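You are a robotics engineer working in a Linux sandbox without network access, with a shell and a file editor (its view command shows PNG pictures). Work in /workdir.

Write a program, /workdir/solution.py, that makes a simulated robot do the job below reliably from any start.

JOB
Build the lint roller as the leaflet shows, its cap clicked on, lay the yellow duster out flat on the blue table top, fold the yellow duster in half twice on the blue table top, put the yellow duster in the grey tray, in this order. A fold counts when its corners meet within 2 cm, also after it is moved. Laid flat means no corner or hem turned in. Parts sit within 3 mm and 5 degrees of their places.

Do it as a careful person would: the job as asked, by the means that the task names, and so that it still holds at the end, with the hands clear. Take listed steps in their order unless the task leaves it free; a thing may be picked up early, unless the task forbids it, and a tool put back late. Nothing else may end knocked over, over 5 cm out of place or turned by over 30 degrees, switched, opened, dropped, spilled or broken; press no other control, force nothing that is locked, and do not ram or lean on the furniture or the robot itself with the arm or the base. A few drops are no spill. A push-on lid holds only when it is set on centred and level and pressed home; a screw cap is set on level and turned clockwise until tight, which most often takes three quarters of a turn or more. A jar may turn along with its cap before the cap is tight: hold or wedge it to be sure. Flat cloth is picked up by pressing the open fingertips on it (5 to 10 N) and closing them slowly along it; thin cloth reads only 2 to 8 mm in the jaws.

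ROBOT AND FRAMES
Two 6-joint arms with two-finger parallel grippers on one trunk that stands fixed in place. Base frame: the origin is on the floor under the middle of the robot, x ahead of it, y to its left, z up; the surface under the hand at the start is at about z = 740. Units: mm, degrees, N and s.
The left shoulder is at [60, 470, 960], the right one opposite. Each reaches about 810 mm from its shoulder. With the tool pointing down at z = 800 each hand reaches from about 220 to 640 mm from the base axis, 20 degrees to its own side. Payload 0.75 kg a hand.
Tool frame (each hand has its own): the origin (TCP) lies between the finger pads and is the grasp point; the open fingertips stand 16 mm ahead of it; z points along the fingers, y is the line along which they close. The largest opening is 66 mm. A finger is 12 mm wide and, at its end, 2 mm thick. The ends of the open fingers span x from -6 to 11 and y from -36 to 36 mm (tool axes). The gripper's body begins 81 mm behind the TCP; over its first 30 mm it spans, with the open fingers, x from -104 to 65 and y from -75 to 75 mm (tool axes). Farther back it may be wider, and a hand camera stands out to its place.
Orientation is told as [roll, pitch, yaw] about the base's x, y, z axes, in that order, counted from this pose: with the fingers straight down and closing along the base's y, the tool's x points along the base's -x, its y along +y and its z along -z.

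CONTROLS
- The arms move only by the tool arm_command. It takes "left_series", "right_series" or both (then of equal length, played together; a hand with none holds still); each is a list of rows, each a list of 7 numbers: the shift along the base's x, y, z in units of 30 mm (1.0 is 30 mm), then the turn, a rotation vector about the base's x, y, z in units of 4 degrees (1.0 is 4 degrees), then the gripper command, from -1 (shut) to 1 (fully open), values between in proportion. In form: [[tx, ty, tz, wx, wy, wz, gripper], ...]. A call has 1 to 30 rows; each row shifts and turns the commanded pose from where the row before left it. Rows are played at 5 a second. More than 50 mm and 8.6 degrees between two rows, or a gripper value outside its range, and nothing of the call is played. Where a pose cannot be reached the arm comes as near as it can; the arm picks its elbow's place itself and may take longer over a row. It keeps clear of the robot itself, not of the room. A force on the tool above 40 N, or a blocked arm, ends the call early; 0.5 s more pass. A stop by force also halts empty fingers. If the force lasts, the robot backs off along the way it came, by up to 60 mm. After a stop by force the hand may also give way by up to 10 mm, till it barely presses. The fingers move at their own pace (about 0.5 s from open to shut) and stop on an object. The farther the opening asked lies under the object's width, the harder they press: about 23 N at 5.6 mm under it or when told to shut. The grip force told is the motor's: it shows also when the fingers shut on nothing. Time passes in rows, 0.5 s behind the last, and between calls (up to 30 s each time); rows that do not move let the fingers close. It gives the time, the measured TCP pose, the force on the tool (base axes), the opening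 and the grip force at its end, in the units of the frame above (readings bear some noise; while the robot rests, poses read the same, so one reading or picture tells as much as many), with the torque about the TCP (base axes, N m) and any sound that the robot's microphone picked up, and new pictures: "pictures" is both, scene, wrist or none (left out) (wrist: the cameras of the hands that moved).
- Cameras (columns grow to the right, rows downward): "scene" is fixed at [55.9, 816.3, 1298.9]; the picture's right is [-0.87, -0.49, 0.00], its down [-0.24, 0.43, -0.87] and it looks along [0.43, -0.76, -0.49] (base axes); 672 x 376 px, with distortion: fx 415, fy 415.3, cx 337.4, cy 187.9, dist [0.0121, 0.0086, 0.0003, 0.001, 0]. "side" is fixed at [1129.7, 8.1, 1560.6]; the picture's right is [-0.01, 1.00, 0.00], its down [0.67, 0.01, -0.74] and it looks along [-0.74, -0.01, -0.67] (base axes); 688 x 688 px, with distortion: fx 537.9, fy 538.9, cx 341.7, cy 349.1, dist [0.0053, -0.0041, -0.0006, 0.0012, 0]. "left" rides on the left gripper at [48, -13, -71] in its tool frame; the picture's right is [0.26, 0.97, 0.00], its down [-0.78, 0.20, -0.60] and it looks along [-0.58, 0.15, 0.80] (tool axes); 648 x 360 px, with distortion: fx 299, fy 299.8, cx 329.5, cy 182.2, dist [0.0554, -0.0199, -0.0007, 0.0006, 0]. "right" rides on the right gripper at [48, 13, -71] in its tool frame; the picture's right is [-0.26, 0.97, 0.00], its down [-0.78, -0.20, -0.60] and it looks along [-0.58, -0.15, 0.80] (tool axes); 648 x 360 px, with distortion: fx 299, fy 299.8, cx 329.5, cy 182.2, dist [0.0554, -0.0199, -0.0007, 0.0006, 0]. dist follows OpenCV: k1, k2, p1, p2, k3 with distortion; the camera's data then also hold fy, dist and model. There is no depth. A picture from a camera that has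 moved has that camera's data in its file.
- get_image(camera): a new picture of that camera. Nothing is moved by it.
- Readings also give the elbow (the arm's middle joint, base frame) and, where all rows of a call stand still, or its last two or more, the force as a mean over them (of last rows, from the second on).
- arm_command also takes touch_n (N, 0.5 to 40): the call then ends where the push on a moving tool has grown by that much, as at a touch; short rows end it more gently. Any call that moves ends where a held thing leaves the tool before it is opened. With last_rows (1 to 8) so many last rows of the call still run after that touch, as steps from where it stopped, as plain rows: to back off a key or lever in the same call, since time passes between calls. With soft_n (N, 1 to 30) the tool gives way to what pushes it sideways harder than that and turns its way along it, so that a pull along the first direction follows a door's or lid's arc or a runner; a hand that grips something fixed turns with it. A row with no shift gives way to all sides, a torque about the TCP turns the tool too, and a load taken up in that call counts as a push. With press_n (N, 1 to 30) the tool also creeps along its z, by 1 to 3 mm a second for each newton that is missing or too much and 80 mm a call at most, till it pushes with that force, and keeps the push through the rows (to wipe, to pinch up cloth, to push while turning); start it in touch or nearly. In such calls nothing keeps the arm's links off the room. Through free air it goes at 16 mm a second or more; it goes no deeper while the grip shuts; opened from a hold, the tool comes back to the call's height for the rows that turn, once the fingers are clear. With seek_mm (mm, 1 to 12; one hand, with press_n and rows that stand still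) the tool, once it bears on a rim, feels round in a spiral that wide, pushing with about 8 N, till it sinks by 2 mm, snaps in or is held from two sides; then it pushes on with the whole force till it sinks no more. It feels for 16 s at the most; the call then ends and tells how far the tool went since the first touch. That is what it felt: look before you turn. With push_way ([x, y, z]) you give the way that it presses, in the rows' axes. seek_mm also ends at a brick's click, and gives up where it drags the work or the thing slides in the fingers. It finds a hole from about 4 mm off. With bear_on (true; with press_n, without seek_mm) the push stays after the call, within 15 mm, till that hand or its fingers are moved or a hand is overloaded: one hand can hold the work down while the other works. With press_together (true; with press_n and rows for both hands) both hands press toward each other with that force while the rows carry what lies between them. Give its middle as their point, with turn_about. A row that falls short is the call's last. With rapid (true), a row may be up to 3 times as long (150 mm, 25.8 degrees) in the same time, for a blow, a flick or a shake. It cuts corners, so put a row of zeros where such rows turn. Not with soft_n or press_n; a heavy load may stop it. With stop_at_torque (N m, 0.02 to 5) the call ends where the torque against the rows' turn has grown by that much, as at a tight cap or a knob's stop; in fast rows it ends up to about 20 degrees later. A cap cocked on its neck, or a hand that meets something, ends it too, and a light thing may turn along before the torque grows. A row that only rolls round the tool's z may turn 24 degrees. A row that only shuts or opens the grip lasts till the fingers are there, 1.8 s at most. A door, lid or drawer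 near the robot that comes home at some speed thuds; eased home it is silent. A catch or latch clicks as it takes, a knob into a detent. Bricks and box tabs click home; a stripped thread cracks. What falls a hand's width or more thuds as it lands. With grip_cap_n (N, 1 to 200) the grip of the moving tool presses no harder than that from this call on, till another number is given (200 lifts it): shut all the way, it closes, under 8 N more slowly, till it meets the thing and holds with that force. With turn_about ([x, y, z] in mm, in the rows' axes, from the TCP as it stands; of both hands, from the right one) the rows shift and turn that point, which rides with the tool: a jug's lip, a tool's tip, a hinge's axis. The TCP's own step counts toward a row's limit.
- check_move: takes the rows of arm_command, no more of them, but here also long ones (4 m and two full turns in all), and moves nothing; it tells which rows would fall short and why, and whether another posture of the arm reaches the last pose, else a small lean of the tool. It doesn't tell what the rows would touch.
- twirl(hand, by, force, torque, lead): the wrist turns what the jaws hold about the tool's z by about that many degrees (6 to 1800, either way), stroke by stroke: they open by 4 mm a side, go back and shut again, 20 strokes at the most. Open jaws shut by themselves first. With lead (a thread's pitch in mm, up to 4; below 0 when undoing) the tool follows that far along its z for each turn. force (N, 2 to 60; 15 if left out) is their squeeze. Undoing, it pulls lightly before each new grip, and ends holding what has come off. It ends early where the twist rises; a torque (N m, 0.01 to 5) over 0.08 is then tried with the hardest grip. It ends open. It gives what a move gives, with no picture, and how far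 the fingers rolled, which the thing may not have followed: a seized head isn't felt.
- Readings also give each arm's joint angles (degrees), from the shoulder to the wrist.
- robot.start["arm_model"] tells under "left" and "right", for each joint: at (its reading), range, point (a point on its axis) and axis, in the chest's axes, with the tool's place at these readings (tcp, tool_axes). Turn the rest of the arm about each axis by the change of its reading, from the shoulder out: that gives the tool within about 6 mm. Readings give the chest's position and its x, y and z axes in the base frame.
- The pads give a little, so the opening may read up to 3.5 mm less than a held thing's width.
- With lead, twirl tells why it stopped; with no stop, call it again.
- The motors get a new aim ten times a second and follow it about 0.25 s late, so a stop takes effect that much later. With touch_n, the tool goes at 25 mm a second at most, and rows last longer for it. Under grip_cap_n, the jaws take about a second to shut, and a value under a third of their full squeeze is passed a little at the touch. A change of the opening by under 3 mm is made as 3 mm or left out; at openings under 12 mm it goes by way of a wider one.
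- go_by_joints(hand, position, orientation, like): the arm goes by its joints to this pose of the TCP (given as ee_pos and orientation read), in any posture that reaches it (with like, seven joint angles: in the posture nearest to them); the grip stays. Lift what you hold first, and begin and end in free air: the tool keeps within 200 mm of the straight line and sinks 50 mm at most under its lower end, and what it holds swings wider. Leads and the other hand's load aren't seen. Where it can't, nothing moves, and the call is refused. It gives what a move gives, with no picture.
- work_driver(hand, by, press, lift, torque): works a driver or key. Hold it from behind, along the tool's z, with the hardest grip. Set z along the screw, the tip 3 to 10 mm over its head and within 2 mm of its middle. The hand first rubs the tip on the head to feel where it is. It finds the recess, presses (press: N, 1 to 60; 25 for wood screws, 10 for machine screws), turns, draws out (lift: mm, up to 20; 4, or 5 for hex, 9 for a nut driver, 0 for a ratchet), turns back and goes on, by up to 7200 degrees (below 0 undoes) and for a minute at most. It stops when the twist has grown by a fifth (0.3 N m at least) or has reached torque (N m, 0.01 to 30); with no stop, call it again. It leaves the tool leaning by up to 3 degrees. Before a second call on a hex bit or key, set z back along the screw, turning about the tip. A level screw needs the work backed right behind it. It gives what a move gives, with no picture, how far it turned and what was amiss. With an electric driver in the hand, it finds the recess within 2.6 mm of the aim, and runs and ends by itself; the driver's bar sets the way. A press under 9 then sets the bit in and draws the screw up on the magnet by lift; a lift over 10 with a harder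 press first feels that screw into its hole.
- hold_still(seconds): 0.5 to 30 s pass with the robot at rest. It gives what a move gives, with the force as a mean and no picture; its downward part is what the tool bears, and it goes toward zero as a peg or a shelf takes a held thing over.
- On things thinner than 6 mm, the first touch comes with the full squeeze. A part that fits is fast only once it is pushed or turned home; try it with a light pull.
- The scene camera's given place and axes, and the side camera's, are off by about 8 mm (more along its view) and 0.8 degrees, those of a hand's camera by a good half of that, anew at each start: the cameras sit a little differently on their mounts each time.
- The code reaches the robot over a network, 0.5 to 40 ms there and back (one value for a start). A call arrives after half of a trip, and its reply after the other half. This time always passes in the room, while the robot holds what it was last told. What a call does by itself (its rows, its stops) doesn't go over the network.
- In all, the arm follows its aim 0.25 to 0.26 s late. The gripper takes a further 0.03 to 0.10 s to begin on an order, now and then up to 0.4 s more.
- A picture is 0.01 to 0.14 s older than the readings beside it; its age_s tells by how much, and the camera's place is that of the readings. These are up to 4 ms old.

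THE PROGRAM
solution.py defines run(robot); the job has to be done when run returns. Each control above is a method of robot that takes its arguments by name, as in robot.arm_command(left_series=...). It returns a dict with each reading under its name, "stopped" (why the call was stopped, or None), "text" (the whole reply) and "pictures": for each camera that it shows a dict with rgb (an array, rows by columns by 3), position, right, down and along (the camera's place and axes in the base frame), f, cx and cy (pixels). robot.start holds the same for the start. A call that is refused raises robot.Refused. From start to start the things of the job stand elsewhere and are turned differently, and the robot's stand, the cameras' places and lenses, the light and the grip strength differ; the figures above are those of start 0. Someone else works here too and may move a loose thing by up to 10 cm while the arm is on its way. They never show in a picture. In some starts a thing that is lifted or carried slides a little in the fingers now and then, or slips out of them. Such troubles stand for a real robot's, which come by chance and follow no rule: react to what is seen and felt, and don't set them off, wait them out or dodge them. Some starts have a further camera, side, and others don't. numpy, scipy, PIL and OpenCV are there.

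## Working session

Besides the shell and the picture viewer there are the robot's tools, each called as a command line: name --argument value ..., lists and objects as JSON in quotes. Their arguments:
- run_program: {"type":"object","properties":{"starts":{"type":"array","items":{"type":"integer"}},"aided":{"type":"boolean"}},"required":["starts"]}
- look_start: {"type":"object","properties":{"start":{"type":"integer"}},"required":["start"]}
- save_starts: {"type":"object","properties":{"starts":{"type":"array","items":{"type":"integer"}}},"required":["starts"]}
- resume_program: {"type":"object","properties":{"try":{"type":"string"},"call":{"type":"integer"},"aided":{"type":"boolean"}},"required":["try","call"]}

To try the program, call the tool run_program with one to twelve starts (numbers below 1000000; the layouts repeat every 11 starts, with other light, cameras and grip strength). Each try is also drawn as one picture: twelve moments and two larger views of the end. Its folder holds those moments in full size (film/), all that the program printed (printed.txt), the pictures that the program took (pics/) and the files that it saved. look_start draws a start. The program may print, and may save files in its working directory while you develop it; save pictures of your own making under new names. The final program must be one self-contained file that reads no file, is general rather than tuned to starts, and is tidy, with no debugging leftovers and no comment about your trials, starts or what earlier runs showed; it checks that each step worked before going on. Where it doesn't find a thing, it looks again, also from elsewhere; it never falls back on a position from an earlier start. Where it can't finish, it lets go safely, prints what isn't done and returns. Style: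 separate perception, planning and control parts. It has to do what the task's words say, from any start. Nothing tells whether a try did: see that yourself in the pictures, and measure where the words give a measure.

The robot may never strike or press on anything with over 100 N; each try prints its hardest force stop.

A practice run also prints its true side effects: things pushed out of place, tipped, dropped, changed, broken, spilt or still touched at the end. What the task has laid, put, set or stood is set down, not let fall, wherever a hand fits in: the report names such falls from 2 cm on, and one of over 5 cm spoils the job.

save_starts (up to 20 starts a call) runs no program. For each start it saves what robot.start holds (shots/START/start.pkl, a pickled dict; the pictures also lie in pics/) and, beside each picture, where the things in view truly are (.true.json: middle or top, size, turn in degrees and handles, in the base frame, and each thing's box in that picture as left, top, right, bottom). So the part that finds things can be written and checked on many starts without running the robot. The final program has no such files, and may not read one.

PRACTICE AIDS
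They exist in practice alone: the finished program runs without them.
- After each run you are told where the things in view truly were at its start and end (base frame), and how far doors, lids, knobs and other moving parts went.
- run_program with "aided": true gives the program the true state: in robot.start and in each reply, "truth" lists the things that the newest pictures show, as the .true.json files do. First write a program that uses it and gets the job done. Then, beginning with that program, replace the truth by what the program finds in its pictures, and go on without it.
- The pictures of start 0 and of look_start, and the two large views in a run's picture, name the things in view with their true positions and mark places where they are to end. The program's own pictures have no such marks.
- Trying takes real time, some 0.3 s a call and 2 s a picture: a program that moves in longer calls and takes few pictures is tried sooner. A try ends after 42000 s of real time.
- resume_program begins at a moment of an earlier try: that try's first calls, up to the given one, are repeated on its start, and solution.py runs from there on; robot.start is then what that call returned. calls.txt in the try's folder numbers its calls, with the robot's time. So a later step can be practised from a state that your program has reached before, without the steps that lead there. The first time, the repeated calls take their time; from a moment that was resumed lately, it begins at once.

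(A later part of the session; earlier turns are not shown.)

```bash
cd /workdir && cat src/e_planning.py src/f_control.py
```

```text
# ======================================================================================
# Planning: room to move, routes and grasps
# ======================================================================================

def box_points(*spans, pitch=9.0):
    """Points on the faces of a box."""
    axes = [np.linspace(a, b, int(np.ceil((b - a) / pitch)) + 1) for a, b in spans]
    points = np.stack(np.meshgrid(*axes), -1).reshape(-1, 3)
    return points[np.any((points == points.min(0)) | (points == points.max(0)), 1)]


GRIPPER_POINTS = np.vstack([box_points(*spans) for spans in GRIPPER_BOXES])


def finger_points(opening):
    rings = [np.stack([block, (block + block[[2, 3, 0, 1, 6, 7, 4, 5]]) / 2]) for block in finger_blocks(opening)]
    return np.vstack([np.linspace(ring[:, :4], ring[:, 4:], 6).reshape(-1, 3) for ring in rings])


def housing_points(arm):
    """The gripper without its fingers, in the tool frame."""
    return np.vstack([GRIPPER_POINTS, box_points((43, 66), (-11, 11), (-95, -73)) + [0, 13 * arm.side, 0]])


def body_points(body):
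    return body.pose.to_world([at_height(radius * toward(angle), z)
                               for radius, bottom, top, _ in SHAPES[body.name].prisms
                               for z in np.linspace(bottom, top, int((top - bottom) / 10) + 2)
                               for angle in range(0, 360, 20)])


def distance_to(body, points):
    local = body.pose.to_local(points)
    from_axis, distances = norm(local[:, :2]), []
    for radius, bottom, top, _ in SHAPES[body.name].prisms:
        gaps = np.column_stack([from_axis - radius, np.maximum(bottom - local[:, 2], local[:, 2] - top)])
        distances.append(norm(np.maximum(gaps, 0)) + np.minimum(gaps.max(1), 0))
    return np.min(distances, 0)


class Scene:
    """What is known to stand on the table, and where the arms are."""

    def __init__(self):
        self.bodies = {}
        self.leaflet = self.tray = None
        self.arms = {}

    def blocks(self):
        """The corners of convex blocks round the standing parts and the leaflet."""
        blocks = [body_points(body) for body in self.bodies.values()]
        if self.leaflet is not None:
            depth, width, height = LEAFLET_SIZE
            blocks.append(self.leaflet.to_world(np.vstack([
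                np.linspace([x, -width / 2, z], [x, width / 2, z], 12) for x, z in ((0, 0), (depth, 0), (depth, height))])))
        return blocks

    def distance(self, points, skip=()):
        """How far each point is from the nearest obstacle other than the table."""
        x, _, z = points.T
        distances = [np.maximum.reduce([x - 177, z - 835, 780 - z])]
        distances += [distance_to(body, points) for name, body in self.bodies.items() if name not in skip]
        if self.leaflet is not None:
            x, y, z = self.leaflet.to_local(points).T
            cos, sin = toward(LEAFLET_LEAN)
            distances.append(np.maximum.reduce([z * sin - x * cos, x - LEAFLET_SIZE[0],
                                                np.abs(y) - LEAFLET_SIZE[1] / 2, z - LEAFLET_SIZE[2]]))
        if self.tray is not None and "tray" not in skip:
            x, y, z = self.tray.to_local(points).T
            distances.append(np.maximum(np.maximum(np.abs(x), np.abs(y)) - TRAY_SIZE / 2, z))
        return np.min(distances, 0)

    def room(self, arm, pose, points, skip=()):
        """The least room around the arm at a pose; points are the hand's, in the tool frame."""
        elbow, wrist, _ = arm.links(arm.joints(pose))
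        points, forearm = pose.to_world(points), np.linspace(elbow, wrist, 12)
        rooms = [self.distance(points, skip).min(), points[:, 2].min() - TABLE_Z + 20,
                 self.distance(forearm, skip).min() - 40]
        for hand, capsules in self.arms.items():
            for a, b, radius in capsules if hand != arm.hand else ():
                rooms += [distance_to_segment(points[::4], a, b).min() - radius,
                          distance_to_segment(forearm, a, b).min() - radius - 45]
        return min(rooms)


def hand_points(arm, opening, held=None):
    """Points all over the hand and the body that it holds, in the tool frame."""
    return np.vstack([housing_points(arm), finger_points(opening)] + ([body_points(held)] if held else []))


def straight(start, goal, pace=38.0, turn=6.2):
    """The poses along the straight way to a goal, one for each row."""
    step = start.step_to(goal)
    count = int(np.ceil(max(norm(step[:3]) / pace, norm(step[3:]) / turn, 1e-3)))
    return [between(start, goal, share) for share in np.arange(1, count + 1) / count]


def by_joints(arm, start, goal, pace=40.0):
    """The poses along an even turn of all joints to a goal, one for each row."""
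    first, last = arm.joints(start), arm.joints(goal)
    fine = [arm.pose(q) for q in np.linspace(first, last, 9)]
    steps = np.array([a.step_to(b) for a, b in zip(fine, fine[1:])])
    count = int(np.ceil(8 * max(norm(steps[:, :3]).max() / pace, norm(steps[:, 3:]).max() / 6.2, 1e-3)))
    return [arm.pose(q) for q in np.linspace(first, last, count + 1)[1:]]


def raised(arm, pose, z):
    """A pose straight above the given one, at the height z or as near to it as the arm gets."""
    for height in np.arange(z, pose.p[2], -15.0):
        higher = Pose(at_height(pose.p, height), pose.R)
        if arm.leeway(higher) > 0:
            return higher
    return pose


def plan_route(scene, arm, start, goal, points, pace=40.0):
    """The lowest way between two poses that keeps clear of things, or else the clearest one."""
    wanted = min(30, *(scene.room(arm, pose, points) - 3 for pose in (start, goal)))
    best = -np.inf, None
    for z in (0, 860, 920, 980, 1030, 1080, 1130):
        first, last = raised(arm, start, z), raised(arm, goal, z)
        middle = by_joints(arm, first, last, pace)
        path = (straight(start, first, pace) if first is not start else []) + middle
        path += straight(last, goal, pace) if last is not goal else []
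        checked = [start] + path
        checked += [between(a, b, 0.5) for a, b in zip(checked, path)]
        room = min(scene.room(arm, pose, points) for pose in checked)
        room = min(room - wanted, *(scene.room(arm, pose, points) - 25 for pose in middle[2:-2]), np.inf)
        if room >= 0:
            return path
        best = max(best, (room, path), key=lambda pair: pair[0])
    return best[1]


# How a part is held: the tool's point that its axis runs through, that point's height on the
# part, the part's width there, the most that the fingers may press, and the leans to choose from.
Hold = namedtuple("Hold", "point height width squeeze leans")
HOLDS = {
    "ring": Hold((4, 0, 11), 7.5, 32.0, 200, (36, 42, 48)),
    "drum": Hold((2, 0, 4), 36.0, 35.5, 200, (30, 36, 44, 24)),
    "roll": Hold((2, 0, 4), 36.0, 47.0, 6, (33, 38, 45)),
    "cap": Hold((4, 0, 11), 12.0, 21.0, 200, (28, 36, 44, 20)),
    "cover": Hold((2, 0, 6), 40.0, 54.4, 12, (38, 44, 50)),
}
# The heights on the stand at which a part's foot clears everything, meets its guide and is seated,
# what guides it, and the tilt at which a sleeve is hooked over that guide.
Seat = namedtuple("Seat", "clear entry home guide tilt")
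SEATS = {
    "ring": Seat(213.4, 213.4, 101.2, "handle", 0),
    "drum": Seat(213.4, 213.4, 113.2, "handle", 0),
    "roll": Seat(213.4, 201.2, 101.2, "drum", 12),
    "cap": Seat(213.4, 213.4, 201.8, "handle", 0),
    "cover": Seat(220.0, 204.5, 101.2, "roll", 0),
}
BACK_OFF = 75.0
HOVER = 25.0


def holding(body, azimuth, lean):
    """The tool's pose that holds an upright part."""
    hold, axes = HOLDS[body.name], tool_axes(azimuth, lean)
    return Pose(body.pose.p + hold.height * UP - axes @ hold.point, axes)


def carrying(held, place, azimuth):
    """The tool's pose that brings a held body to a place, with the fingers toward the azimuth."""
    axes = TOOL_DOWN @ turn_between(held.pose.R[:, 2], -UP)
    axes = turn_between(UP, place.R[:, 2]) @ rot([0, 0, azimuth + 90 - heading(axes[:, 1])]) @ axes
    return Pose(place.p - axes @ held.pose.p, axes)


def backed_off(pose, by=BACK_OFF):
    return pose.shifted(-by * pose.R[:, 2])


def on_stand(scene, height):
    return scene.bodies["stand"].pose.nudged([0, 0, height, 0, 0, 0])


def rate(scene, arm, poses, touched):
    """How well a row of poses suits the open hand, apart from the things it works on; below zero it doesn't."""
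    leeway = min(arm.leeway(pose) for pose in poses)
    if leeway < 0:
        return leeway - 100
    points = hand_points(arm, OPEN)
    room = min(scene.room(arm, pose, points, touched) for pose in poses) - 4
    if room < 0:
        return room
    return 18 + min(room, 16) + 0.3 * min(leeway, 15) - 0.1 * abs(arm.joints(poses[0])[5])


def plan_placing(scene, arm, held):
    """The rating of the best azimuth at which to lower a held part onto the stand, and that azimuth."""
    seat, options = SEATS[held.name], []
    built = ("stand", *PARTS[:PARTS.index(held.name)])
    for azimuth in range(-70, 31, 10):
        first, last = (carrying(held, on_stand(scene, height), azimuth) for height in (seat.clear + HOVER, seat.home))
        rating = rate(scene, arm, [last, backed_off(last), between(first, last, 0.5), first], built)
        options.append((rating - 0.1 * abs(azimuth + 15) * (rating > 0), azimuth))
    return max(options)


def plan_watching(scene, arm, azimuth):
    """A pose from which the other hand's camera sees across a hand that works at the stand toward the azimuth."""
    options, points = [], hand_points(arm, OPEN)
    for across, distance, lean in product(azimuth + np.arange(60, 121, 10), range(170, 330, 30), (45, 35)):
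        place = scene.bodies["stand"].pose.p[:2] - distance * toward(across)
        pose = Pose(at_height(place, 980 + 0.02 * distance * (45 - lean)), tool_axes(across, lean))
        lack = min(arm.leeway(pose) - 4, 0) + min(scene.room(arm, pose, points) - 30, 0)
        options.append((10 * lack - abs(across - azimuth - 90) - 0.3 * distance, pose))
    return max(options, key=lambda option: option[0])[1]


def plan_grasp(scene, arm, body):
    """The rating of the best pose in which to take a standing part to the stand, and that pose."""
    options, leans = [], HOLDS[body.name].leans
    for lean in leans:
        placing, _ = plan_placing(scene, arm, Body(body.name, holding(body, 0, lean).inverse() @ body.pose))
        for azimuth in np.arange(-136, 137, 8) + arm.outward(body.pose.p):
            grasp = holding(body, azimuth, lean)
            poses = [grasp, backed_off(grasp, BACK_OFF / 2), backed_off(grasp), grasp.shifted(70 * UP),
                     grasp.shifted(140 * UP)]
            rating = rate(scene, arm, poses, [body.name]) + 5 * min(placing, 0)
            options.append((rating - 0.3 * abs(lean - leans[0]) * (rating > 0), grasp))
    return max(options, key=lambda option: option[0])


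# ======================================================================================
# Planning: looking at, pinching and leading the duster
# ======================================================================================

# The fingers hide most of a hand camera's picture; its clear band lies this far ahead of the tool's z.
BAND = 17
PINCH_OPENING = 32.0


def plan_gaze(scene, arm, target, distance, azimuth):
    """A pose whose camera has a point of the table in its clear band, from as straight above as it can."""
    options, points = [], hand_points(arm, OPEN)
    for slant, turn in product(range(0, 61, 5), (0, -25, 25, -50, 50)):
        axes = tool_axes(azimuth + turn, slant - BAND)
        camera = at_height(target, TABLE_Z) - distance * tool_axes(azimuth + turn, slant)[:, 2]
        options.append((slant + 0.6 * abs(turn), Pose(camera - axes @ arm.mount.p, axes)))
    for _, pose in sorted(options, key=lambda option: option[0]):
        if arm.at_ease(pose) and arm.leeway(pose) > 3 and scene.room(arm, pose, points) > 25:
            return pose
    return None


def plan_stance(scene, arm, place, azimuth, leans=(0, 6, -6, 12, -12, 18, 24, 30, 35, 40, 45)):
    """The least lean at which both fingertips can stand on the table at a place, or None."""
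    points = hand_points(arm, PINCH_OPENING)
    for lean in leans:
        poses = [tips_at(at_height(place, TABLE_Z + rise), tool_axes(azimuth, lean)) for rise in (0, 50)]
        if all(arm.at_ease(pose) and arm.leeway(pose) > 3 and scene.room(arm, pose, points) > 8 for pose in poses):
            return lean
    return None


def plan_pinch(scene, arm, silhouette, tip):
    """The tool's pose that has both fingertips on the cloth as near to a tip of it as can be, or None."""
    offsets = np.moveaxis(np.mgrid[-60:61:2.0, -60:61:2.0], 0, -1).reshape(-1, 2)
    options = []
    for turn in range(-110, 111, 10):
        azimuth = arm.outward(tip) + turn
        feet = np.array([x * toward(azimuth) + y * (PINCH_OPENING / 2 + 1) * toward(azimuth + 90)
                         for x in (-4, 4) for y in (-1, 0, 1)])
        margin = silhouette.inside(tip + offsets[:, None] + feet).min(1)
        cost = norm(offsets) + 4 * np.maximum(4 - margin, 0) + 1e3 * (margin < 1)
        place = tip + offsets[cost.argmin()]
        lean = plan_stance(scene, arm, place, azimuth) if cost.min() < 1e3 else None
        if lean is not None:
            options.append((cost.min() + 0.25 * abs(lean) + 0.03 * abs(turn),
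                            tips_at(at_height(place, TABLE_Z), tool_axes(azimuth, lean))))
    return min(options, key=lambda option: option[0], default=(0, None))[1]


def within_reach(arm, point, axes):
    """The tool's pose with its tips at a point, tipped outward from the axes no more than the reach asks."""
    side = at_height(toward(arm.outward(point) - 90), 0)
    low, high = 0.0, 85 - np.degrees(np.arccos(np.clip(-axes[2, 2], -1, 1)))
    if arm.at_ease(tips_at(point, axes)):
        return tips_at(point, axes)
    for _ in range(9):
        tilt = (low + high) / 2
        low, high = (low, tilt) if arm.at_ease(tips_at(point, rot(tilt * side) @ axes)) else (tilt, high)
    return tips_at(point, rot(high * side) @ axes)


def plan_lead(arms, starts, stops, pace):
    """Paths on which the hands' tips go in step from stop to stop; a stop is a pose of the tips."""
    fine = {hand: [starts[hand]] for hand in stops}
    lasts = {hand: Pose(starts[hand].to_world(TIPS), starts[hand].R) for hand in stops}
    for goals in zip(*stops.values()):
        goals = dict(zip(stops, goals))
        count = max(len(straight(lasts[hand], goals[hand], 4, 1)) for hand in stops)
        for hand, share in product(stops, np.arange(1, count + 1) / count):
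            fine[hand].append(within_reach(arms[hand], *between(lasts[hand], goals[hand], share)))
        lasts = goals
    steps = np.array([[a.step_to(b) for a, b in zip(path, path[1:])] for path in fine.values()])
    rows = np.r_[0, np.cumsum(np.maximum(norm(steps[..., :3]) / pace, norm(steps[..., 3:]) / 5.5).max(0))]
    picked = np.interp(np.linspace(0, rows[-1], int(rows[-1]) + 2)[1:], rows, np.arange(len(rows)))
    return {hand: [between(path[int(k)], path[int(np.ceil(k))], k % 1) for k in picked] for hand, path in fine.items()}


# ======================================================================================
# Control
# ======================================================================================

class Rig:
    """Moves the hands to true poses and takes their pictures.

    Every move starts from where the tool is read to be, so the joints' lag never adds up.
    """

    # How far the command of each joint must turn back before friction lets the joint follow.
    DEAD_BAND = np.array([0.6, 0.9, 0.9, 0.1, 0.1, 0.1])

    def __init__(self, robot):
        self.robot, self.reply = robot, robot.start
        self.arms = {hand: Arm(hand) for hand in HANDS}
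        self.openings = {hand: OPEN if self.width(hand) > 60 else SHUT for hand in HANDS}
        self.ways = {hand: np.zeros(6) for hand in HANDS}
        self.held = dict.fromkeys(HANDS)
        self.heard = []
        self.scene = Scene()

    def pose(self, hand):
        return self.arms[hand].corrected(*self.arms[hand].reading(self.reply))

    def tips(self, hand):
        return self.pose(hand).to_world(TIPS)

    def width(self, hand):
        return self.reply[hand + "_grip_width"]

    def force(self, hand):
        return np.array(self.reply.get(hand + "_mean force", self.reply[hand + "_force"]))

    def _rows(self, hand, path, count, opening):
        arm = self.arms[hand]
        angles = [arm.joints(pose) - arm.offsets for pose in [self.pose(hand)] + list(path)]
        told, first_ways, turning = [arm.pose(angles[0])], self.ways[hand], angles[0]
        for q in angles[1:]:
            moved = np.abs(q - turning) > 0.04
            self.ways[hand] = np.where(moved, np.sign(q - turning), self.ways[hand])
            turning = np.where(moved, q, turning)
            told.append(arm.pose(q + (self.ways[hand] - first_ways) * self.DEAD_BAND / 2))
        told += told[-1:] * (count - len(path))
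        first, last = np.broadcast_to(self.openings[hand] if opening is None else opening, 2)
        self.openings[hand] = last
        return [[*map(float, np.r_[(b.p - a.p) / 30, rotvec(b.R @ a.R.T) / 4, width / 33 - 1])]
                for a, b, width in zip(told, told[1:], np.linspace(first, last, count))]

    def play(self, paths, rest=1, opening=None, **options):
        """Lead the hands along their paths, one pose a row. Returns why it was stopped, if it was.

        opening is what the fingers go to: one width, or one for the first and one for the last row.
        """
        count = max(map(len, paths.values())) + rest
        rows = {hand: self._rows(hand, path, count, opening) for hand, path in paths.items()}
        for first in range(0, count, 30):
            series = {hand + "_series": part[first:first + 30] for hand, part in rows.items()}
            self.reply = self.robot.arm_command(**series, **options)
            self.heard.append(str(self.reply.get("heard", "")))
            if self.reply["stopped"]:
                break
        self.scene.arms = {hand: arm.capsules(self.pose(hand)) for hand, arm in self.arms.items()}
        return self.reply["stopped"]

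    def move(self, hand, goal, pace=40.0, **options):
        return self.play({hand: straight(self.pose(hand), goal, pace)}, **options)

    def shift(self, hand, by, **options):
        return self.move(hand, self.pose(hand).shifted(by), **options)

    def grip(self, hand, opening, rest=2, **options):
        return self.play({hand: []}, rest, opening, **options)

    def travel(self, hand, goal, **options):
        """Go to a pose that may be far off, clear of the things on the table."""
        arm, held = self.arms[hand], self.held[hand]
        points = hand_points(arm, self.width(hand), held)
        path = plan_route(self.scene, arm, self.pose(hand), goal, points, 28.0 if held else 38.0)
        return self.play({hand: path}, **options)

    def lead(self, stops, pace=25.0, **options):
        """Lead the tips of one or both hands in step through their stops."""
        paths = plan_lead(self.arms, {hand: self.pose(hand) for hand in stops}, stops, pace)
        r=self.play(paths, **options) #D
        for h in stops: #D
            if norm(self.tips(h)-stops[h][-1].p)>22: note('SHORT',h,self.tips(h),stops[h][-1].p,self.reply['text'][:200]) #D
        return r #D
        return self.play(paths, **options)

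    def settle(self, hand, goal, within=1.0, tries=8):
        """Take up the joints' friction until the tool is at the goal."""
        for _ in range(tries):
            step = self.pose(hand).step_to(goal)
            if norm(step[:3]) < within and norm(step[3:]) < within:
                return
            self.move(hand, goal, rest=0)

    def look(self, hand):
        """A picture of the hand's camera, once the arm is at rest."""
        self.play({hand: []}, pictures="wrist")
        return View(self.arms[hand], self.reply["pictures"][hand], self.reply)
```

```bash
cd /workdir && cat src/i_duster.py dev/cl.py dev/x_c3.py dev/hooks.py
```

```text
# ======================================================================================
# The job: spreading the duster
# ======================================================================================

SIDES = {"left": 1, "right": -1}
DOWNWARD = [0.0, 0.0, -1.0]


def stop(x, y, z, azimuth=0.0, lean=0.0):
    return Pose(np.array([x, y, z], float), tool_axes(azimuth, lean))


def gaze(rig, hand, target, distance, azimuth):
    """A list with a view of a point of the table, or an empty one if the hand can't look there."""
    pose = plan_gaze(rig.scene, rig.arms[hand], target, distance, azimuth)
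    if pose is None:
        note('no gaze',hand,target) #D
        return []
    rig.travel(hand, pose, opening=OPEN)
    view = rig.look(hand)
    view.mask(rig.scene.blocks())
    return [view]


def look_over(rig, hand, targets, azimuth):
    """The duster's silhouette, from views of the targets and of wherever its rim goes out of sight."""
    views = [view for target in targets for view in gaze(rig, hand, target, 400, azimuth)]
    sil=Silhouette(views, *CLOTH_AREA, 2.0); show(sil,'over') #D
    return Silhouette(views, *CLOTH_AREA, 2.0)


def holds_cloth(rig, hand):
    return rig.openings[hand] == SHUT and rig.width(hand) > 0.8


def pinch(rig, hand, pose):
    """Press the open fingertips on the cloth and close them along it. Returns whether they hold it."""
    rig.travel(hand, pose.shifted(50 * UP), opening=PINCH_OPENING)
    for rise in (25, 12):
        rig.move(hand, pose.shifted(rise * UP), pace=15, rest=0)
    rig.settle(hand, pose.shifted(9 * UP), 1.5, 3)
    rig.grip(hand, PINCH_OPENING, rest=5, press_n=7, push_way=DOWNWARD, grip_cap_n=200)
    rig.play({hand:[]},1,pictures='wrist',press_n=7,push_way=DOWNWARD); a=rig.pose(hand).p-pose.p #D
    rig.grip(hand, (PINCH_OPENING, SHUT), rest=8, press_n=7, push_way=DOWNWARD)
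    rig.shift(hand, 30 * UP, pace=8)
    rig.look(hand); note('pinch',hand,pose.to_world(TIPS),round(heading(pose.R[:,1])-90),round(np.degrees(np.arccos(-pose.R[2,2]))),a,'w',rig.width(hand)) #D
    return holds_cloth(rig, hand)


def take_tip(rig, hand, tip, way):
    """Look closely at a tip of the duster that points a given way, and pinch it."""
    arm = rig.arms[hand]
    for attempt in range(3):
        target = tip - 20 * way
        views = [view for ahead in (-35, 35) for view in
                 gaze(rig, hand, target + ahead * toward(arm.outward(tip)), 240, arm.outward(tip))]
        near = Silhouette(views, tip - 110, tip + 110, 1.0)
        rim = near.rim[near.sure & (norm(near.rim - tip) < 60)]
        if not len(rim):
            return False
        tip = rim[(rim @ way).argmax()]
        pose = plan_pinch(rig.scene, arm, near, tip - 10 * attempt * way)
        show(near,'near',[tip]+([] if pose is None else [pose.to_world(TIPS+[0,y,0])[:2] for y in (-17,17)])) #D
        if pose is None:
            return False
        if pinch(rig, hand, pose):
            return True
    return False


def release(rig, hands):
    """Open the fingers slowly and draw them off the cloth."""
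    rig.play(dict.fromkeys(hands, []), 6, (SHUT, PINCH_OPENING + 8))
    rig.play({hand: straight(rig.pose(hand), backed_off(rig.pose(hand), 70), 15) for hand in hands})


class Spreading:
    """Brings the duster from a heap to lie flat.

    The tail of a cloth that was hung up and then drawn out along the table is one of its corners.
    """

    def __init__(self, rig):
        self.rig = rig
        x, y, _ = rig.scene.bodies["stand"].pose.p
        self.near = max(x - 262, 222)
        self.middle = min(y - 280, 0)
        self.lane = max(x - 150, 320)

    def both(self, span, *places, middle=None, turn=25, **options):
        """Lead both hands, span apart, through places (x, z)."""
        middle = self.middle if middle is None else middle
        return self.rig.lead({hand: [stop(x, middle + side * span / 2, z, -side * turn) for x, z in places]
                              for hand, side in SIDES.items()}, **options)

    def span(self):
        return norm(self.rig.tips("left") - self.rig.tips("right"))

    def hang_up(self, x):
        """Lift the duster clear of the table by both hands."""
        rig, span = self.rig, self.span()
        rig.lead({hand: [Pose(at_height(rig.tips(hand), 880), rig.pose(hand).R)] for hand in HANDS})
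        self.both(np.clip(span - 15, 200, 230), ((x + 380) / 2, 1010), (x, 1100))

    def tauten(self):
        """Move the hands apart until the cloth pulls at them."""
        rig, pulls = self.rig, []
        while self.span() < 390 and all(holds_cloth(rig, hand) for hand in HANDS):
            rig.play({hand: [rig.pose(hand).shifted([0, 4 * side, 0])] for hand, side in SIDES.items()}, 0)
            pulls.append((rig.force("right") - rig.force("left"))[1] / 2)
            note('  pull',round(self.span()),round(pulls[-1],1),rig.force('left')[1],rig.force('right')[1]) #D
            if len(pulls) > 2 and pulls[-1] > min(pulls[1:]) + 3:
                break
        return self.span() - 6

    def lay_toward(self, span):
        x = self.near
        self.both(span, (x + 360, 1070), (x + 330, 1005), (x + 200, 865), (x + 90, 790), (x + 10, 756))

    def lay_away(self, span):
        x = self.near
        self.both(span, (x, 1065), (x + 20, 1005), (x + 140, 865), (x + 250, 790), (x + 315, 756))

    def draw_out(self):
        """Take the heap by the right hand, draw it out to the right, and give its tail to the left hand."""
        rig, x = self.rig, self.lane
        heap = look_over(rig, "right", [(ahead, self.middle) for ahead in (330, 460, 590)], 10)
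        way = unit(rig.arms["right"].shoulder[:2] - heap.centre())
        if not take_tip(rig, "right", heap.rim[(heap.rim @ way).argmax()], way):
            return False
        duster(rig,tag='took') #D
        rig.lead({"right": [Pose(at_height(rig.tips("right"), 950), rig.pose("right").R),
                            stop(x, 0, 1130, 50), stop(x, 80, 1215, 55)]}, 35, rest=4)
        duster(rig,tag='hang') #D
        rig.lead({"right": [stop(x, 130, 1165, 55), stop(x, 40, 1020, 50), stop(x, -100, 900, 45), stop(x, -270, 820, 45)]})
        duster(rig,tag='drawn') #D
        strip = look_over(rig, "left", [(x, 130), (x, 0)], -80)
        hold = rig.tips("right")[:2]
        tail = strip.rim[norm(strip.rim - hold).argmax()]
        return take_tip(rig, "left", tail, unit(tail - hold))

    def find_hem(self):
        """Hand the right hand on from tail to tail until it has a corner next to the left hand's."""
        rig = self.rig
        for turn in range(4):
            self.hang_up(400)
            span = self.tauten()
            duster(rig,tag=f'taut {span:.0f}'); checkpoint(rig,f'taut{turn}') #D
            if turn and span < 305:
                self.both(span, (self.near + 40, 1100))
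                self.lay_away(span)
                duster(rig,tag='away') #D
                release(rig, HANDS)
                return True
            self.lay_toward(span)
            duster(rig,tag='toward') #D
            release(rig, ["right"])
            laid = look_over(rig, "right", [(self.near + ahead, self.middle - 30) for ahead in (170, 310)], 20)
            tail = laid.rim[laid.rim[:, 0].argmax()]
            if not take_tip(rig, "right", tail, toward(0)):
                return False
        return False


def duster(rig,cam='side',tag=''):
    rig.robot.get_image(camera=cam); t=SPY[0].truth['duster']
    note(tag,[[int(x) for x in c] for c in t['own_corners']],'open',t['lies_open'],'top',t['top_z'],{k:v for k,v in t.items() if k not in('name','centre','corners','top_z','own_corners','lies_open')} or '')
    return np.array(t['own_corners'])
def START(): return int(os.getcwd().split('start')[-1])
def park(rig):
    for h in HANDS: rig.travel(h,PARKED[h],opening=OPEN)
def show(sil,tag,marks=(),corners=True):
    im=np.zeros((*sil.mask.shape,3),np.float32); w=np.zeros(sil.mask.shape,np.float32)
    for v in sil.views:
        px=v.project(sil.grid); ray=unit(sil.grid-v.camera.p); k=v.sample(v.free.astype(np.float32),px)*ray[...,2]**2
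        better=k>w; im[better]=v.sample(v.smooth,px)[better]; w=np.maximum(w,k)
    s=2 if sil.pitch>=1 else 1
    im=cv2.resize((255*(im/255)**0.8).astype(np.uint8),None,fx=s,fy=s,interpolation=cv2.INTER_CUBIC); f=lambda p:tuple(int(round(u)) for u in ((np.asarray(p)[:2]-sil.low)/sil.pitch+.5)[::-1]*s)
    for p,k in zip(sil.rim[::3],sil.sure[::3]): im[f(p)[::-1][0]%im.shape[0],f(p)[::-1][1]%im.shape[1]]=(0,0,255) if k else (255,0,255)
    for p in marks: cv2.circle(im,f(p),3,(255,0,0),-1)
    if corners and 'duster' in SPY[0].truth:
        for p in SPY[0].truth['duster']['own_corners']: cv2.circle(im,f(p),5,(0,255,0),1)
    if sil.pitch>1.5 and sil.area>0:
        c=f(sil.centre()); im=cv2.getRectSubPix(im,(520,520),c)
    cv2.imwrite(f'sil_{SPY[0].n:03d}_{tag}.png',im[::-1,::-1,::-1])
def main(rig,spy):
    survey(rig); checkpoint(rig,'survey'); sp=Spreading(rig)
    if sp.draw_out() and sp.find_hem():
        park(rig); duster(rig,tag='flat1'); checkpoint(rig,'flat1')
        look_over(rig,'right',[(sp.near+a,sp.middle) for a in (40,170,300)],10)


# ---------------- development hooks (never in the final file) ----------------
import sys, pickle, time, traceback, os
np.set_printoptions(suppress=True, linewidth=200, precision=1)
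NAMES={'lint roller handle':'stand','bearing ring':'ring','roller drum':'drum','fresh lint roll':'roll','roller end cap':'cap','roller cover':'cover','yellow duster':'duster','grey tray':'tray','leaflet':'leaflet'}
class Spy:
    def __init__(s, robot):
        s.r=robot; s.start=robot.start; s.Refused=robot.Refused; s.log=[]; s.truth={}; s.n=0; s.t0=time.time(); s.keep('start',{},robot.start)
    def keep(s,name,kw,r):
        d={k:v for k,v in r.items() if k!='text'}; d['call']=name; d['n']=s.n; d['kw']=kw
        f=sys._getframe(2); tags=[]
        while f and f.f_code.co_name!='run': tags.append(f.f_code.co_name); f=f.f_back
        d['tag']='/'.join(tags[::-1])
        if RIG[0] is not None: d['arms']={h:(a.offsets.copy(),tuple(a.mount)) for h,a in RIG[0].arms.items()}
        s.log.append(d)
        for t in r.get('truth',[]):
            if t['name'] in NAMES: s.truth[NAMES[t['name']]]=t
        if r.get('stopped') or r.get('heard'): print(f'  [{s.n}] {d["tag"]} stop:',r.get('stopped'),'| sound:',r.get('heard'))
    def __getattr__(s,name):
        def call(**kw):
            r=getattr(s.r,name)(**kw); s.n+=1; s.keep(name,kw,r); return r
        return call
RIG=[None]; SPY=[None]
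def note(*a): print(f'[{SPY[0].n}] t={RIG[0].reply["time_s"]:.0f} rt={time.time()-SPY[0].t0:.0f}',*a)
def plain(x):
    if isinstance(x,Body): return ('B',x.name,tuple(x.pose))
    if isinstance(x,Pose): return ('P',tuple(x))
    return x
def unplain(x):
    if isinstance(x,tuple) and isinstance(x[0],str): return Body(x[1],Pose(*x[2])) if x[0]=='B' else Pose(*x[1])
    return x
def checkpoint(rig,name):
    st=dict(n=SPY[0].n,arms={h:(a.offsets,tuple(a.mount)) for h,a in rig.arms.items()},openings=dict(rig.openings),held={h:plain(b) for h,b in rig.held.items()},
            bodies={n:plain(b) for n,b in rig.scene.bodies.items()},leaflet=plain(rig.scene.leaflet),tray=plain(rig.scene.tray))
    pickle.dump(st,open(f'ck_{name}.pkl','wb')); note('checkpoint',name)
def restore(rig,path):
    st=pickle.load(open(path,'rb'))
    for h,(o,m) in st['arms'].items(): rig.arms[h].offsets=o; rig.arms[h].mount=Pose(*m)
    rig.openings=st['openings']; rig.held={h:unplain(b) for h,b in st['held'].items()}
    rig.scene.bodies={n:unplain(b) for n,b in st['bodies'].items()}; rig.scene.leaflet=unplain(st['leaflet']); rig.scene.tray=unplain(st['tray'])
    SPY[0].n=st['n']
def run(robot):
    sys.stdout=open('out.txt','w',buffering=1)
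    spy=SPY[0]=Spy(robot); rig=RIG[0]=Rig(spy)
    try: main(rig,spy)
    except Exception: traceback.print_exc(file=sys.stdout)
    pickle.dump(spy.log,open('log.pkl','wb'))
```

```bash
cd /workdir && cat src/g_survey.py src/h_roller.py dev/v.py mk.sh
```

```text
# ======================================================================================
# The job: looking round
# ======================================================================================

def looking(x, y, z, azimuth, lean):
    return Pose(np.array([x, y, z], float), tool_axes(azimuth, lean))


PARKED = {"left": looking(300, 470, 1080, 0, 0), "right": looking(300, -440, 1080, 0, 0)}
PART_VIEWS = {
    "left": [looking(330, 240, 1080, 0, 0), looking(370, 170, 1050, -10, -19), looking(320, 100, 1040, -50, -8),
             looking(370, 120, 1050, 55, -5), looking(370, 290, 1070, 0, -24), looking(380, 400, 1060, -25, -20),
             looking(430, 420, 1050, -95, 0), looking(280, 360, 1040, -15, 12)],
    "right": [looking(340, 0, 1050, 75, 15), looking(410, 0, 1010, 95, 18), looking(300, -20, 1010, 95, 5),
              looking(330, -60, 1060, 30, 5)],
}
TRAY_VIEWS = [looking(380, -300, 1080, 0, -15), looking(380, -420, 1080, 0, -20), looking(400, -280, 1070, -70, -10)]
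SECOND_VIEWS = [looking(450, 330, 1060, 0, -15), looking(430, 130, 1050, -30, 0), looking(330, 330, 1050, -100, -15),
                looking(330, 150, 1050, 70, -15), looking(350, 60, 1030, -60, 0)]


def tour(rig, hand, poses):
    views = []
    for pose in poses:
        rig.travel(hand, pose)
        views.append(rig.look(hand))
    return views


def survey(rig):
    """Calibrate the arms and their cameras, and find everything on the table."""
    scene = rig.scene
    tray_views = tour(rig, "right", TRAY_VIEWS)
    views = tour(rig, "left", PART_VIEWS["left"])
    rig.travel("left", PARKED["left"])
    views += tour(rig, "right", PART_VIEWS["right"])
    rig.travel("right", PARKED["right"])
    for arm in rig.arms.values():
        if not any(calibrate_mount(view) for view in tray_views + views if view.arm is arm):
            print(f"The {arm.hand} camera keeps its nominal place: the fingers don't show well.")
    for view in tray_views + views:
        view.refresh()
    sightings = {name: find_parts(views, name, *PARTS_AREA, spread=(10, 10, 10, 3, 3, 1)) for name in LOOKS}
    if min(map(len, sightings.values())) < 2:
        views += tour(rig, "left", SECOND_VIEWS)
        sightings = {name: find_parts(views, name, *PARTS_AREA, spread=(10, 10, 10, 3, 3, 1)) for name in LOOKS}
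    scene.bodies = calibrate_joints(rig.arms.values(), {name: pairs for name, pairs in sightings.items() if pairs})
    for view in tray_views + views:
        view.refresh()
    scene.leaflet, scene.tray = find_leaflet(views), find_tray(tray_views)


# ======================================================================================
# The job: the lint roller
# ======================================================================================

BUILDER, WATCHER = "left", "right"


class Lost(Exception):
    """What a hand held has left its fingers."""


def find_again(rig, names):
    """Look round until each of the loose parts is seen at its known place or found elsewhere."""
    bodies, views, missing = rig.scene.bodies, [], set(names)
    for pose in PART_VIEWS[BUILDER][4:] + PART_VIEWS[BUILDER][:4] + SECOND_VIEWS:
        views += tour(rig, BUILDER, [pose])
        missing -= {name for name in missing if name in bodies and still_there(bodies, views[-1], name)}
        for name in sorted(missing) if len(views) >= 3 else ():
            pairs = find_parts(views, name, *PARTS_AREA)
            if len(pairs) >= 2:
                old=bodies.get(name) #D
                bodies[name] = Body(name, upright(np.median([face_centre(fit.body) for _, fit in pairs], 0)))
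                missing.remove(name)
                note('found',name,bodies[name].pose.p,len(pairs),old and old.pose.p) #D
        if not missing:
            return
    raise Failure("can't find the " + " and the ".join(sorted(missing)) + " standing on the table")


def reach_for(rig, name):
    """Bring the open fingers before a part, as seen from there. Returns the pose that holds it."""
    scene = rig.scene
    for _ in range(5):
        rating, grasp = plan_grasp(scene, rig.arms[BUILDER], scene.bodies[name])
        note('grasp',name,round(rating),round(heading(grasp.R[:,2])),rig.arms[BUILDER].joints(grasp)) #D
        if rating < -3:
            raise Failure(f"there is no room to take the {name}")
        rig.travel(BUILDER, backed_off(grasp), opening=OPEN)
        body = sight(scene.bodies, rig.look(BUILDER), name)
        if body is None:
            find_again(rig, [name])
            continue
        moved = body.pose.p - scene.bodies[name].pose.p
        scene.bodies[name] = body
        if norm(moved) < 7:
            return grasp.shifted(moved)
    raise Failure(f"the {name} doesn't stay in view")


def pick(rig, name):
    """Take a part off the table. Returns whether it is in the fingers."""
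    hold = HOLDS[name]
    grasp = reach_for(rig, name)
    for left in (45, 25, 12, 5, 0):
        rig.move(BUILDER, backed_off(grasp, left), pace=15, rest=0)
    rig.settle(BUILDER, grasp, 1.5, 4)
    rig.grip(BUILDER, (min(hold.width + 12, OPEN), hold.width - 8), rest=5, grip_cap_n=hold.squeeze)
    rig.grip(BUILDER, SHUT)
    note('width',rig.width(BUILDER),rig.reply['left_finger_force'],rig.pose(BUILDER).p-grasp.p) #D
    if abs(rig.width(BUILDER) - hold.width) > 5:
        let_go(rig)
        return False
    tool = rig.pose(BUILDER)
    in_hand = tool.inverse() @ Pose(rig.scene.bodies.pop(name).pose.p, rot([0, 0, heading(tool.R[:, 1]) - 90]))
    rig.held[BUILDER] = Body(name, in_hand.shifted([0, -in_hand.to_world(hold.height * UP)[1], 0]))
    rig.shift(BUILDER, 25 * UP, pace=8, rest=0)
    return True


def let_go(rig):
    rig.grip(BUILDER, (rig.width(BUILDER), min(rig.width(BUILDER) + 18, OPEN)), rest=3, grip_cap_n=200)
    rig.held[BUILDER] = None
    rig.move(BUILDER, backed_off(rig.pose(BUILDER)), pace=15, opening=OPEN)


def check_stand(scene, view, trust, carried=()):
    """Bring the handle's pose up to date; it has a little play in its holder."""
    handle = Body("handle", scene.bodies["stand"].pose)
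    spread = trust * np.array([1, 1, 0.6, 0.15, 0.15, 1])
    fit = fit_body(view, handle, spread, 6, [*others_than(scene.bodies, "stand"), *carried], pivot=150)
    note('stand',round(fit.quality,2),len(fit.match.points),LAST[:5]) #D
    if fit.quality > 0.6 and len(fit.match.points) >= 40:
        shift = fit.body.pose.to_world(200 * UP) - handle.pose.to_world(200 * UP)
        for name, body in scene.bodies.items():
            if norm((body.pose.p - handle.pose.p)[:2]) < 10:
                scene.bodies[name] = Body(name, body.pose.shifted(shift))


class Fitting:
    """Lowers the held part along the stand's axis onto its seat, while the other hand's camera watches."""

    # Where to aim, along and across the fingers, when the part doesn't go in at once.
    AIMS = [(0, 0), (0, 0), (0, 1.5), (0, -1.5), (1.5, 0), (-1.5, 0), (0, 3), (0, -3), (0, 0)]

    def __init__(self, rig):
        self.rig, self.scene = rig, rig.scene
        self.name = rig.held[BUILDER].name
        self.seat, self.hold = SEATS[self.name], HOLDS[self.name]
        _, self.azimuth = plan_placing(self.scene, rig.arms[BUILDER], rig.held[BUILDER])
        self.level = rot([0, 0, self.azimuth])
        self.aim = np.zeros(3)
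        self.lag = 0.0
        self.trace=[]; note('placing',round(_),round(self.azimuth)) #D

    def part(self):
        if abs(self.rig.width(BUILDER) - self.hold.width) > 6:
            raise Lost
        return Body(self.name, self.rig.pose(BUILDER) @ self.rig.held[BUILDER].pose)

    def foot(self):
        """Where the part's foot is on the stand: along the fingers, across them and up."""
        return (self.part().pose.p - self.scene.bodies["stand"].pose.p) @ self.level

    def goal(self, height, tilt=0.0):
        place = on_stand(self.scene, height).shifted(self.level @ self.aim)
        return carrying(self.rig.held[BUILDER], Pose(place.p, rot(tilt * self.level[:, 1])), self.azimuth)

    def note_part(self, pose):
        self.rig.held[BUILDER] = Body(self.name, self.rig.pose(BUILDER).inverse() @ pose)

    def look_along(self, trust):
        """See the part and the stand by the hand's own camera, which tells best what lies across the fingers."""
        view = self.rig.look(BUILDER)
        fit = fit_held(view, self.part(), (0.4, 1.5, 0.6, 2, 1, 1), others_than(self.scene.bodies))
        note('along',round(fit.quality,2),self.part().pose.step_to(fit.body.pose),self.rig.width(BUILDER)) #D
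        if fit.quality > 0.5:
            self.note_part(fit.body.pose)
        if trust:
            check_stand(self.scene, view, trust, [self.part()])

    def look_across(self, held=True):
        """See by the other hand's camera how the part stands to its guide. Returns the part's foot, or None."""
        view, bodies = self.rig.look(WATCHER), self.scene.bodies
        view.mask_fingers(self.rig.pose(BUILDER), self.rig.width(BUILDER))
        part = self.part() if held else bodies[self.name]
        others = {name: body for name, body in bodies.items() if name != "stand"} | {self.name: part}
        handle = Body("handle", bodies["stand"].pose)
        for guide, spread, reach in ((handle, 4, 12), (handle, 1.5, 4), (others.get(self.seat.guide), 1, 4)):
            if guide is not None:
                top = height_of(guide.name)
                fit = fit_body(view, guide, spread * np.array([1, 1, 0.6, 0.2, 0.2, 1]), reach,
                               others_than(others, guide.name), pivot=top - 30)
                note('  guide',guide.name,round(fit.quality,2),len(fit.match.points),LAST[:5]) #D
                if fit.quality > 0.55:
                    view.camera = view.camera.shifted(guide.pose.to_world(top * UP) - fit.body.pose.to_world(top * UP))
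        fit = fit_held(view, part, (2, 0.3, 2, 0.3, 2, 1), others_than(others, self.name), height_of(self.name) > 50)
        note('across',round(fit.quality,2),len(fit.match.points),part.pose.step_to(fit.body.pose)) #D
        if fit.quality < 0.7 or len(fit.match.points) < 20:
            return None
        if held:
            self.note_part(fit.body.pose)
        return (fit.body.pose.p - handle.pose.p) @ self.level

    def step(self, down, gain):
        """Go down a little, and take back a share of the error to the side."""
        before = self.foot()
        x, y, _ = before - self.aim
        self.rig.shift(BUILDER, self.level @ [-gain * x, -gain * y, -down], pace=6, rest=0)
        self.lag = max(0.0, self.lag + down - 1.1 * (before - self.foot())[2])
        self.trace.append(self.foot()) #D

    def descend(self, height, stride, patience):
        """Go down to a height. Returns False where the command gets ahead of the part by patience."""
        while self.foot()[2] > height:
            if self.lag > patience:
                return False
            self.step(np.clip(self.foot()[2] - height - 4, 2, stride), 0.3)
        return True

    def ease(self, rise=0.0):
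        self.rig.shift(BUILDER, max(self.lag + rise, 0) * UP, pace=8, rest=0)
        self.lag = 0.0

    def arrive(self):
        """Come to the stand by way of a place from which it shows beside the part."""
        aside = 0 if self.name in ("ring", "cap") else 70
        lookouts = [self.goal(self.seat.clear + HOVER).shifted(self.level @ [-100, y, 0]) for y in (aside, -aside)]
        self.rig.travel(BUILDER, max(lookouts, key=lambda pose: min(self.rig.arms[BUILDER].leeway(pose), 0)))
        self.look_along(1.5)
        self.rig.move(BUILDER, self.goal(self.seat.clear + HOVER + 8), pace=20)
        self.rig.travel(WATCHER, plan_watching(self.scene, self.rig.arms[WATCHER], self.azimuth))

    def sink_to(self, height):
        """Come down to a height in free air, and close in on the aim."""
        for _ in range(14):
            gap = self.foot()[2] - height
            if gap < 1 and norm((self.foot() - self.aim)[:2]) < 0.6:
                break
            self.step(np.clip(0.5 * gap, 0, 5), 0.7)
        self.lag = 0.0

    def line_up(self):
        """Look at the part above the stand from both sides, then bring it just over its guide."""
        for height in (HOVER + 8, HOVER):
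            self.rig.move(BUILDER, self.goal(self.seat.clear + height), pace=8, rest=0)
        self.look_along(0.8)
        self.look_across()
        for height in (HOVER - 5, HOVER - 10):
            self.rig.move(BUILDER, self.goal(self.seat.clear + height, self.seat.tilt), pace=8, rest=0)
        self.sink_to(self.seat.entry + 10)
        self.look_across()
        self.sink_to(self.seat.entry + (1.2 if self.seat.tilt else 3))

    def hook(self):
        """Draw a tilted sleeve's low rim against its guide, and set the sleeve upright about that rim."""
        self.aim[0] -= 5.5
        self.sink_to(self.seat.entry + 1.2)
        for share in (0.75, 0.5, 0.25, 0):
            self.rig.move(BUILDER, self.goal(self.seat.entry - 3 + 4 * share, share * self.seat.tilt), rest=0)
            self.trace.append(self.foot()) #D

    def enter(self):
        """Bring the part onto its guide."""
        for along, across in self.AIMS:
            self.aim = np.array([along + (3.5 if self.seat.tilt else 0), across, 0.0])
            self.line_up()
            note('lined',*self.trace); self.trace=[] #D
            if self.seat.tilt:
                self.hook()
            ok=self.descend(self.seat.entry - (6 if self.seat.guide == "handle" else 12), 2, 9); note('ENTER',self.name,ok,*self.trace); self.trace=[] #D
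            if self.descend(self.seat.entry - (6 if self.seat.guide == "handle" else 12), 2, 9):
                self.aim = np.zeros(3)
                self.look_along(0)
                self.look_across()
                if self.foot()[2] < self.seat.entry - 3 and norm(self.foot()[:2]) < 5:
                    return
            self.ease(4)
            self.rig.shift(BUILDER, (self.seat.clear + HOVER - self.foot()[2]) * UP, pace=8)
        raise Failure(f"the {self.name} doesn't go onto the handle")

    def click(self):
        """Press the cap down until it is heard to click."""
        self.rig.heard.clear()
        while self.lag < 55 and self.rig.force(BUILDER)[2] < 33:
            self.step(3, 0.7)
            if any(word in sound for sound in self.rig.heard for word in ("snap", "click")):
                return True
        return False

    def push_home(self):
        """Bring the part from its guide's top to its seat."""
        for _ in range(6):
            done = self.click() if self.name == "cap" else self.descend(self.seat.home - 4, 12, 7) or True
            note('pushed',done,round(self.lag),*self.trace[::2],self.foot()); self.trace=[] #D
            self.ease(-4)
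            self.look_along(0)
            self.look_across()
            if done and self.foot()[2] < self.seat.home + 2.5:
                return
            self.rig.move(BUILDER, self.goal(self.foot()[2] + 4), pace=4)
        raise Failure(f"the {self.name} doesn't go home")

    def run(self):
        self.arrive()
        self.enter()
        self.push_home()
        let_go(self.rig)
        seated = self.scene.bodies["stand"].pose.p + self.seat.home * UP
        self.scene.bodies[self.name] = Body(self.name, Pose(seated, self.level))
        check_stand(self.scene, self.rig.look(BUILDER), 1.5)
        foot = self.look_across(held=False)
        note('SEATED',self.name,foot,self.seat.home) #D


def build_roller(rig):
    for index, name in enumerate(PARTS):
        for attempt in range(4):
            if index or attempt:
                find_again(rig, PARTS[index:])
            if pick(rig, name):
                break
        try:
            Fitting(rig).run()
        finally:
            rig.travel(WATCHER, PARKED[WATCHER])
        checkpoint(rig,name); print({n:(t['centre'],t['tilt']) for n,t in SPY[0].truth.items() if n in ('stand',name)}) #D
import pickle,cv2,numpy as np,glob,sys
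def logof(run): return pickle.load(open(glob.glob(f'/workdir/runs/{run}*/log.pkl')[0],'rb'))
def pics(log,cam=None):
    return [(i,c,p) for i,d in enumerate(log) for c,p in d.get('pictures',{}).items() if cam is None or c==cam or (isinstance(cam,tuple) and c in cam)]
def mont(ims,name='m',cols=3,labels=None,size=None):
    ims=[np.ascontiguousarray(i).copy() for i in ims]
    if size is None: size=(ims[0].shape[1],ims[0].shape[0])
    ims=[cv2.resize(i,size,interpolation=cv2.INTER_AREA if i.shape[1]>size[0] else cv2.INTER_CUBIC) for i in ims]
    ims=[np.dstack([i]*3) if i.ndim==2 else i for i in ims]
    if labels is not None:
        for i,l in zip(ims,labels): cv2.putText(i,str(l),(5,20),0,0.6,(255,0,0),2)
    while len(ims)%cols: ims.append(np.zeros_like(ims[0]))
    m=np.vstack([np.hstack(ims[i:i+cols]) for i in range(0,len(ims),cols)])
    cv2.imwrite(f'/workdir/view/{name}.png',m[...,::-1])
def view_of(d,h):
    import sol
    a=sol.Arm(h); a.offsets=d['arms'][h][0]; a.mount=sol.Pose(*d['arms'][h][1])
    return sol.View(a,d['pictures'][h],d)
def draw(v,bodies,scale=3,crop=None,others=(),flats=False):
    import sol
    im=cv2.resize(v.rgb,None,fx=scale,fy=scale,interpolation=cv2.INTER_CUBIC)
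    im=(255*(im/255.)**0.7).astype(np.uint8)
    for b,c in zip(bodies,[(255,0,0),(0,255,0),(0,0,255),(255,255,0),(255,0,255)]):
        p,_=sol.outline(v,b,others,flats)
        for u in v.project(b.pose.to_world(p)): cv2.circle(im,tuple(int(x) for x in (u+.5)*scale),1,c,-1)
    im=im[::-1,::-1]
    if crop: im=im[crop[1]*scale:crop[3]*scale,crop[0]*scale:crop[2]*scale]
    return im
def ck(path):
    import sol
    st=pickle.load(open('/workdir/runs/'+path,'rb'))
    f=lambda x:(sol.Body(x[1],sol.Pose(*x[2])) if x[0]=='B' else sol.Pose(*x[1])) if isinstance(x,tuple) else x
    st['held']={h:f(b) for h,b in st['held'].items()}; st['bodies']={h:f(b) for h,b in st['bodies'].items()}; st['leaflet']=f(st['leaflet']); st['tray']=f(st['tray'])
    return st
np.set_printoptions(suppress=True,linewidth=200,precision=1)
def scatter(x,y,c,xr,yr,size=(760,170),step=None):
    im=np.full((size[1],size[0],3),255,np.uint8)
    f=lambda a,b:(int((a-xr[0])/(xr[1]-xr[0])*size[0]),int((yr[1]-b)/(yr[1]-yr[0])*size[1]))
    if step:
        for g in np.arange(np.ceil(yr[0]/step)*step,yr[1],step): cv2.line(im,f(xr[0],g),f(xr[1],g),(215,215,215)); cv2.putText(im,f'{g:.1f}',f(xr[0],g),0,.35,(0,0,0))
    for a,b,k in zip(x,y,c): cv2.circle(im,f(a,b),2,{'r':(255,0,0),'b':(0,0,255),'k':(0,0,0),'g':(0,160,0)}[k],-1)
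    im[0]=0; im[:,0]=0
    return im
def film(runs,cams=('side',),after=32,cols=4,size=(380,320),crop=(130,250,510,570),sel=None):
    ims=[];lab=[]
    for r in runs:
        log=logof(r); P=[(log[i]['n'],c,p) for i,c,p in pics(log,cams) if log[i]['n']>after]
        if sel is not None: P=[P[k] for k in sel if -len(P)<=k<len(P)]
        for n,c,p in P:
            im=np.asarray(p['rgb'])
            if c=='side': im=im[crop[1]:crop[3],crop[0]:crop[2]]
            elif c!='scene': im=im[::-1,::-1]
            ims.append(cv2.resize(im,size,interpolation=cv2.INTER_AREA)); lab.append(f'{r.split("start")[-1]}:{n}{c[0]}')
        while len(runs)>1 and len(ims)%cols: ims.append(np.zeros_like(ims[0])); lab.append('')
    mont(ims,cols=cols,labels=lab)
def sils(run,cols=5,size=(300,300),sel=None):
    fs=sorted(glob.glob(f'/workdir/runs/{run}/sil_*.png'),key=lambda f:int(f.split('sil_')[1].split('_')[0]))
    if sel is not None: fs=[f for f in fs if sel(int(f.split('sil_')[1].split('_')[0]),f)]
    return [cv2.resize(cv2.imread(f)[...,::-1],size,interpolation=cv2.INTER_AREA) for f in fs],[run.split('start')[-1]+':'+f.split('sil_')[1][:-4] for f in fs]
def side(run,ns=None,size=(300,300),after=33):
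    log=logof(run); P=[(log[i]['n'],p) for i,c,p in pics(log,'side') if (log[i]['n'] in ns if ns else log[i]['n']>after)]
    return [cv2.resize(np.asarray(p['rgb'])[80:560,100:580],size,interpolation=cv2.INTER_AREA) for n,p in P],[f'{run.split("start")[-1]}:{n}' for n,p in P]
def cat(*parts,cols=5,name='m'): mont(sum((p[0] for p in parts),[]),name,cols,sum((p[1] for p in parts),[]))
def wrist(run,ns=None,size=(300,230),tag=None,crop=(150,40,490,300)):
    log=logof(run); P=[(log[i]['n'],c,p) for i,c,p in pics(log,('left','right')) if (log[i]['n'] in ns if ns else tag in log[i]['tag'])]
    return [cv2.resize(np.asarray(p['rgb'])[::-1,::-1][crop[1]:crop[3],crop[0]:crop[2]],size,interpolation=cv2.INTER_AREA) for n,c,p in P],[f'{run.split("start")[-1]}:{n}{c[0]}' for n,c,p in P]
#!/bin/sh
cd /workdir && cat dev/cl.py "$1" > dev/_x.py && python3 build.py dev/_x.py && python3 -c "import ast;ast.parse(open('/workdir/solution.py').read())" && echo built
```

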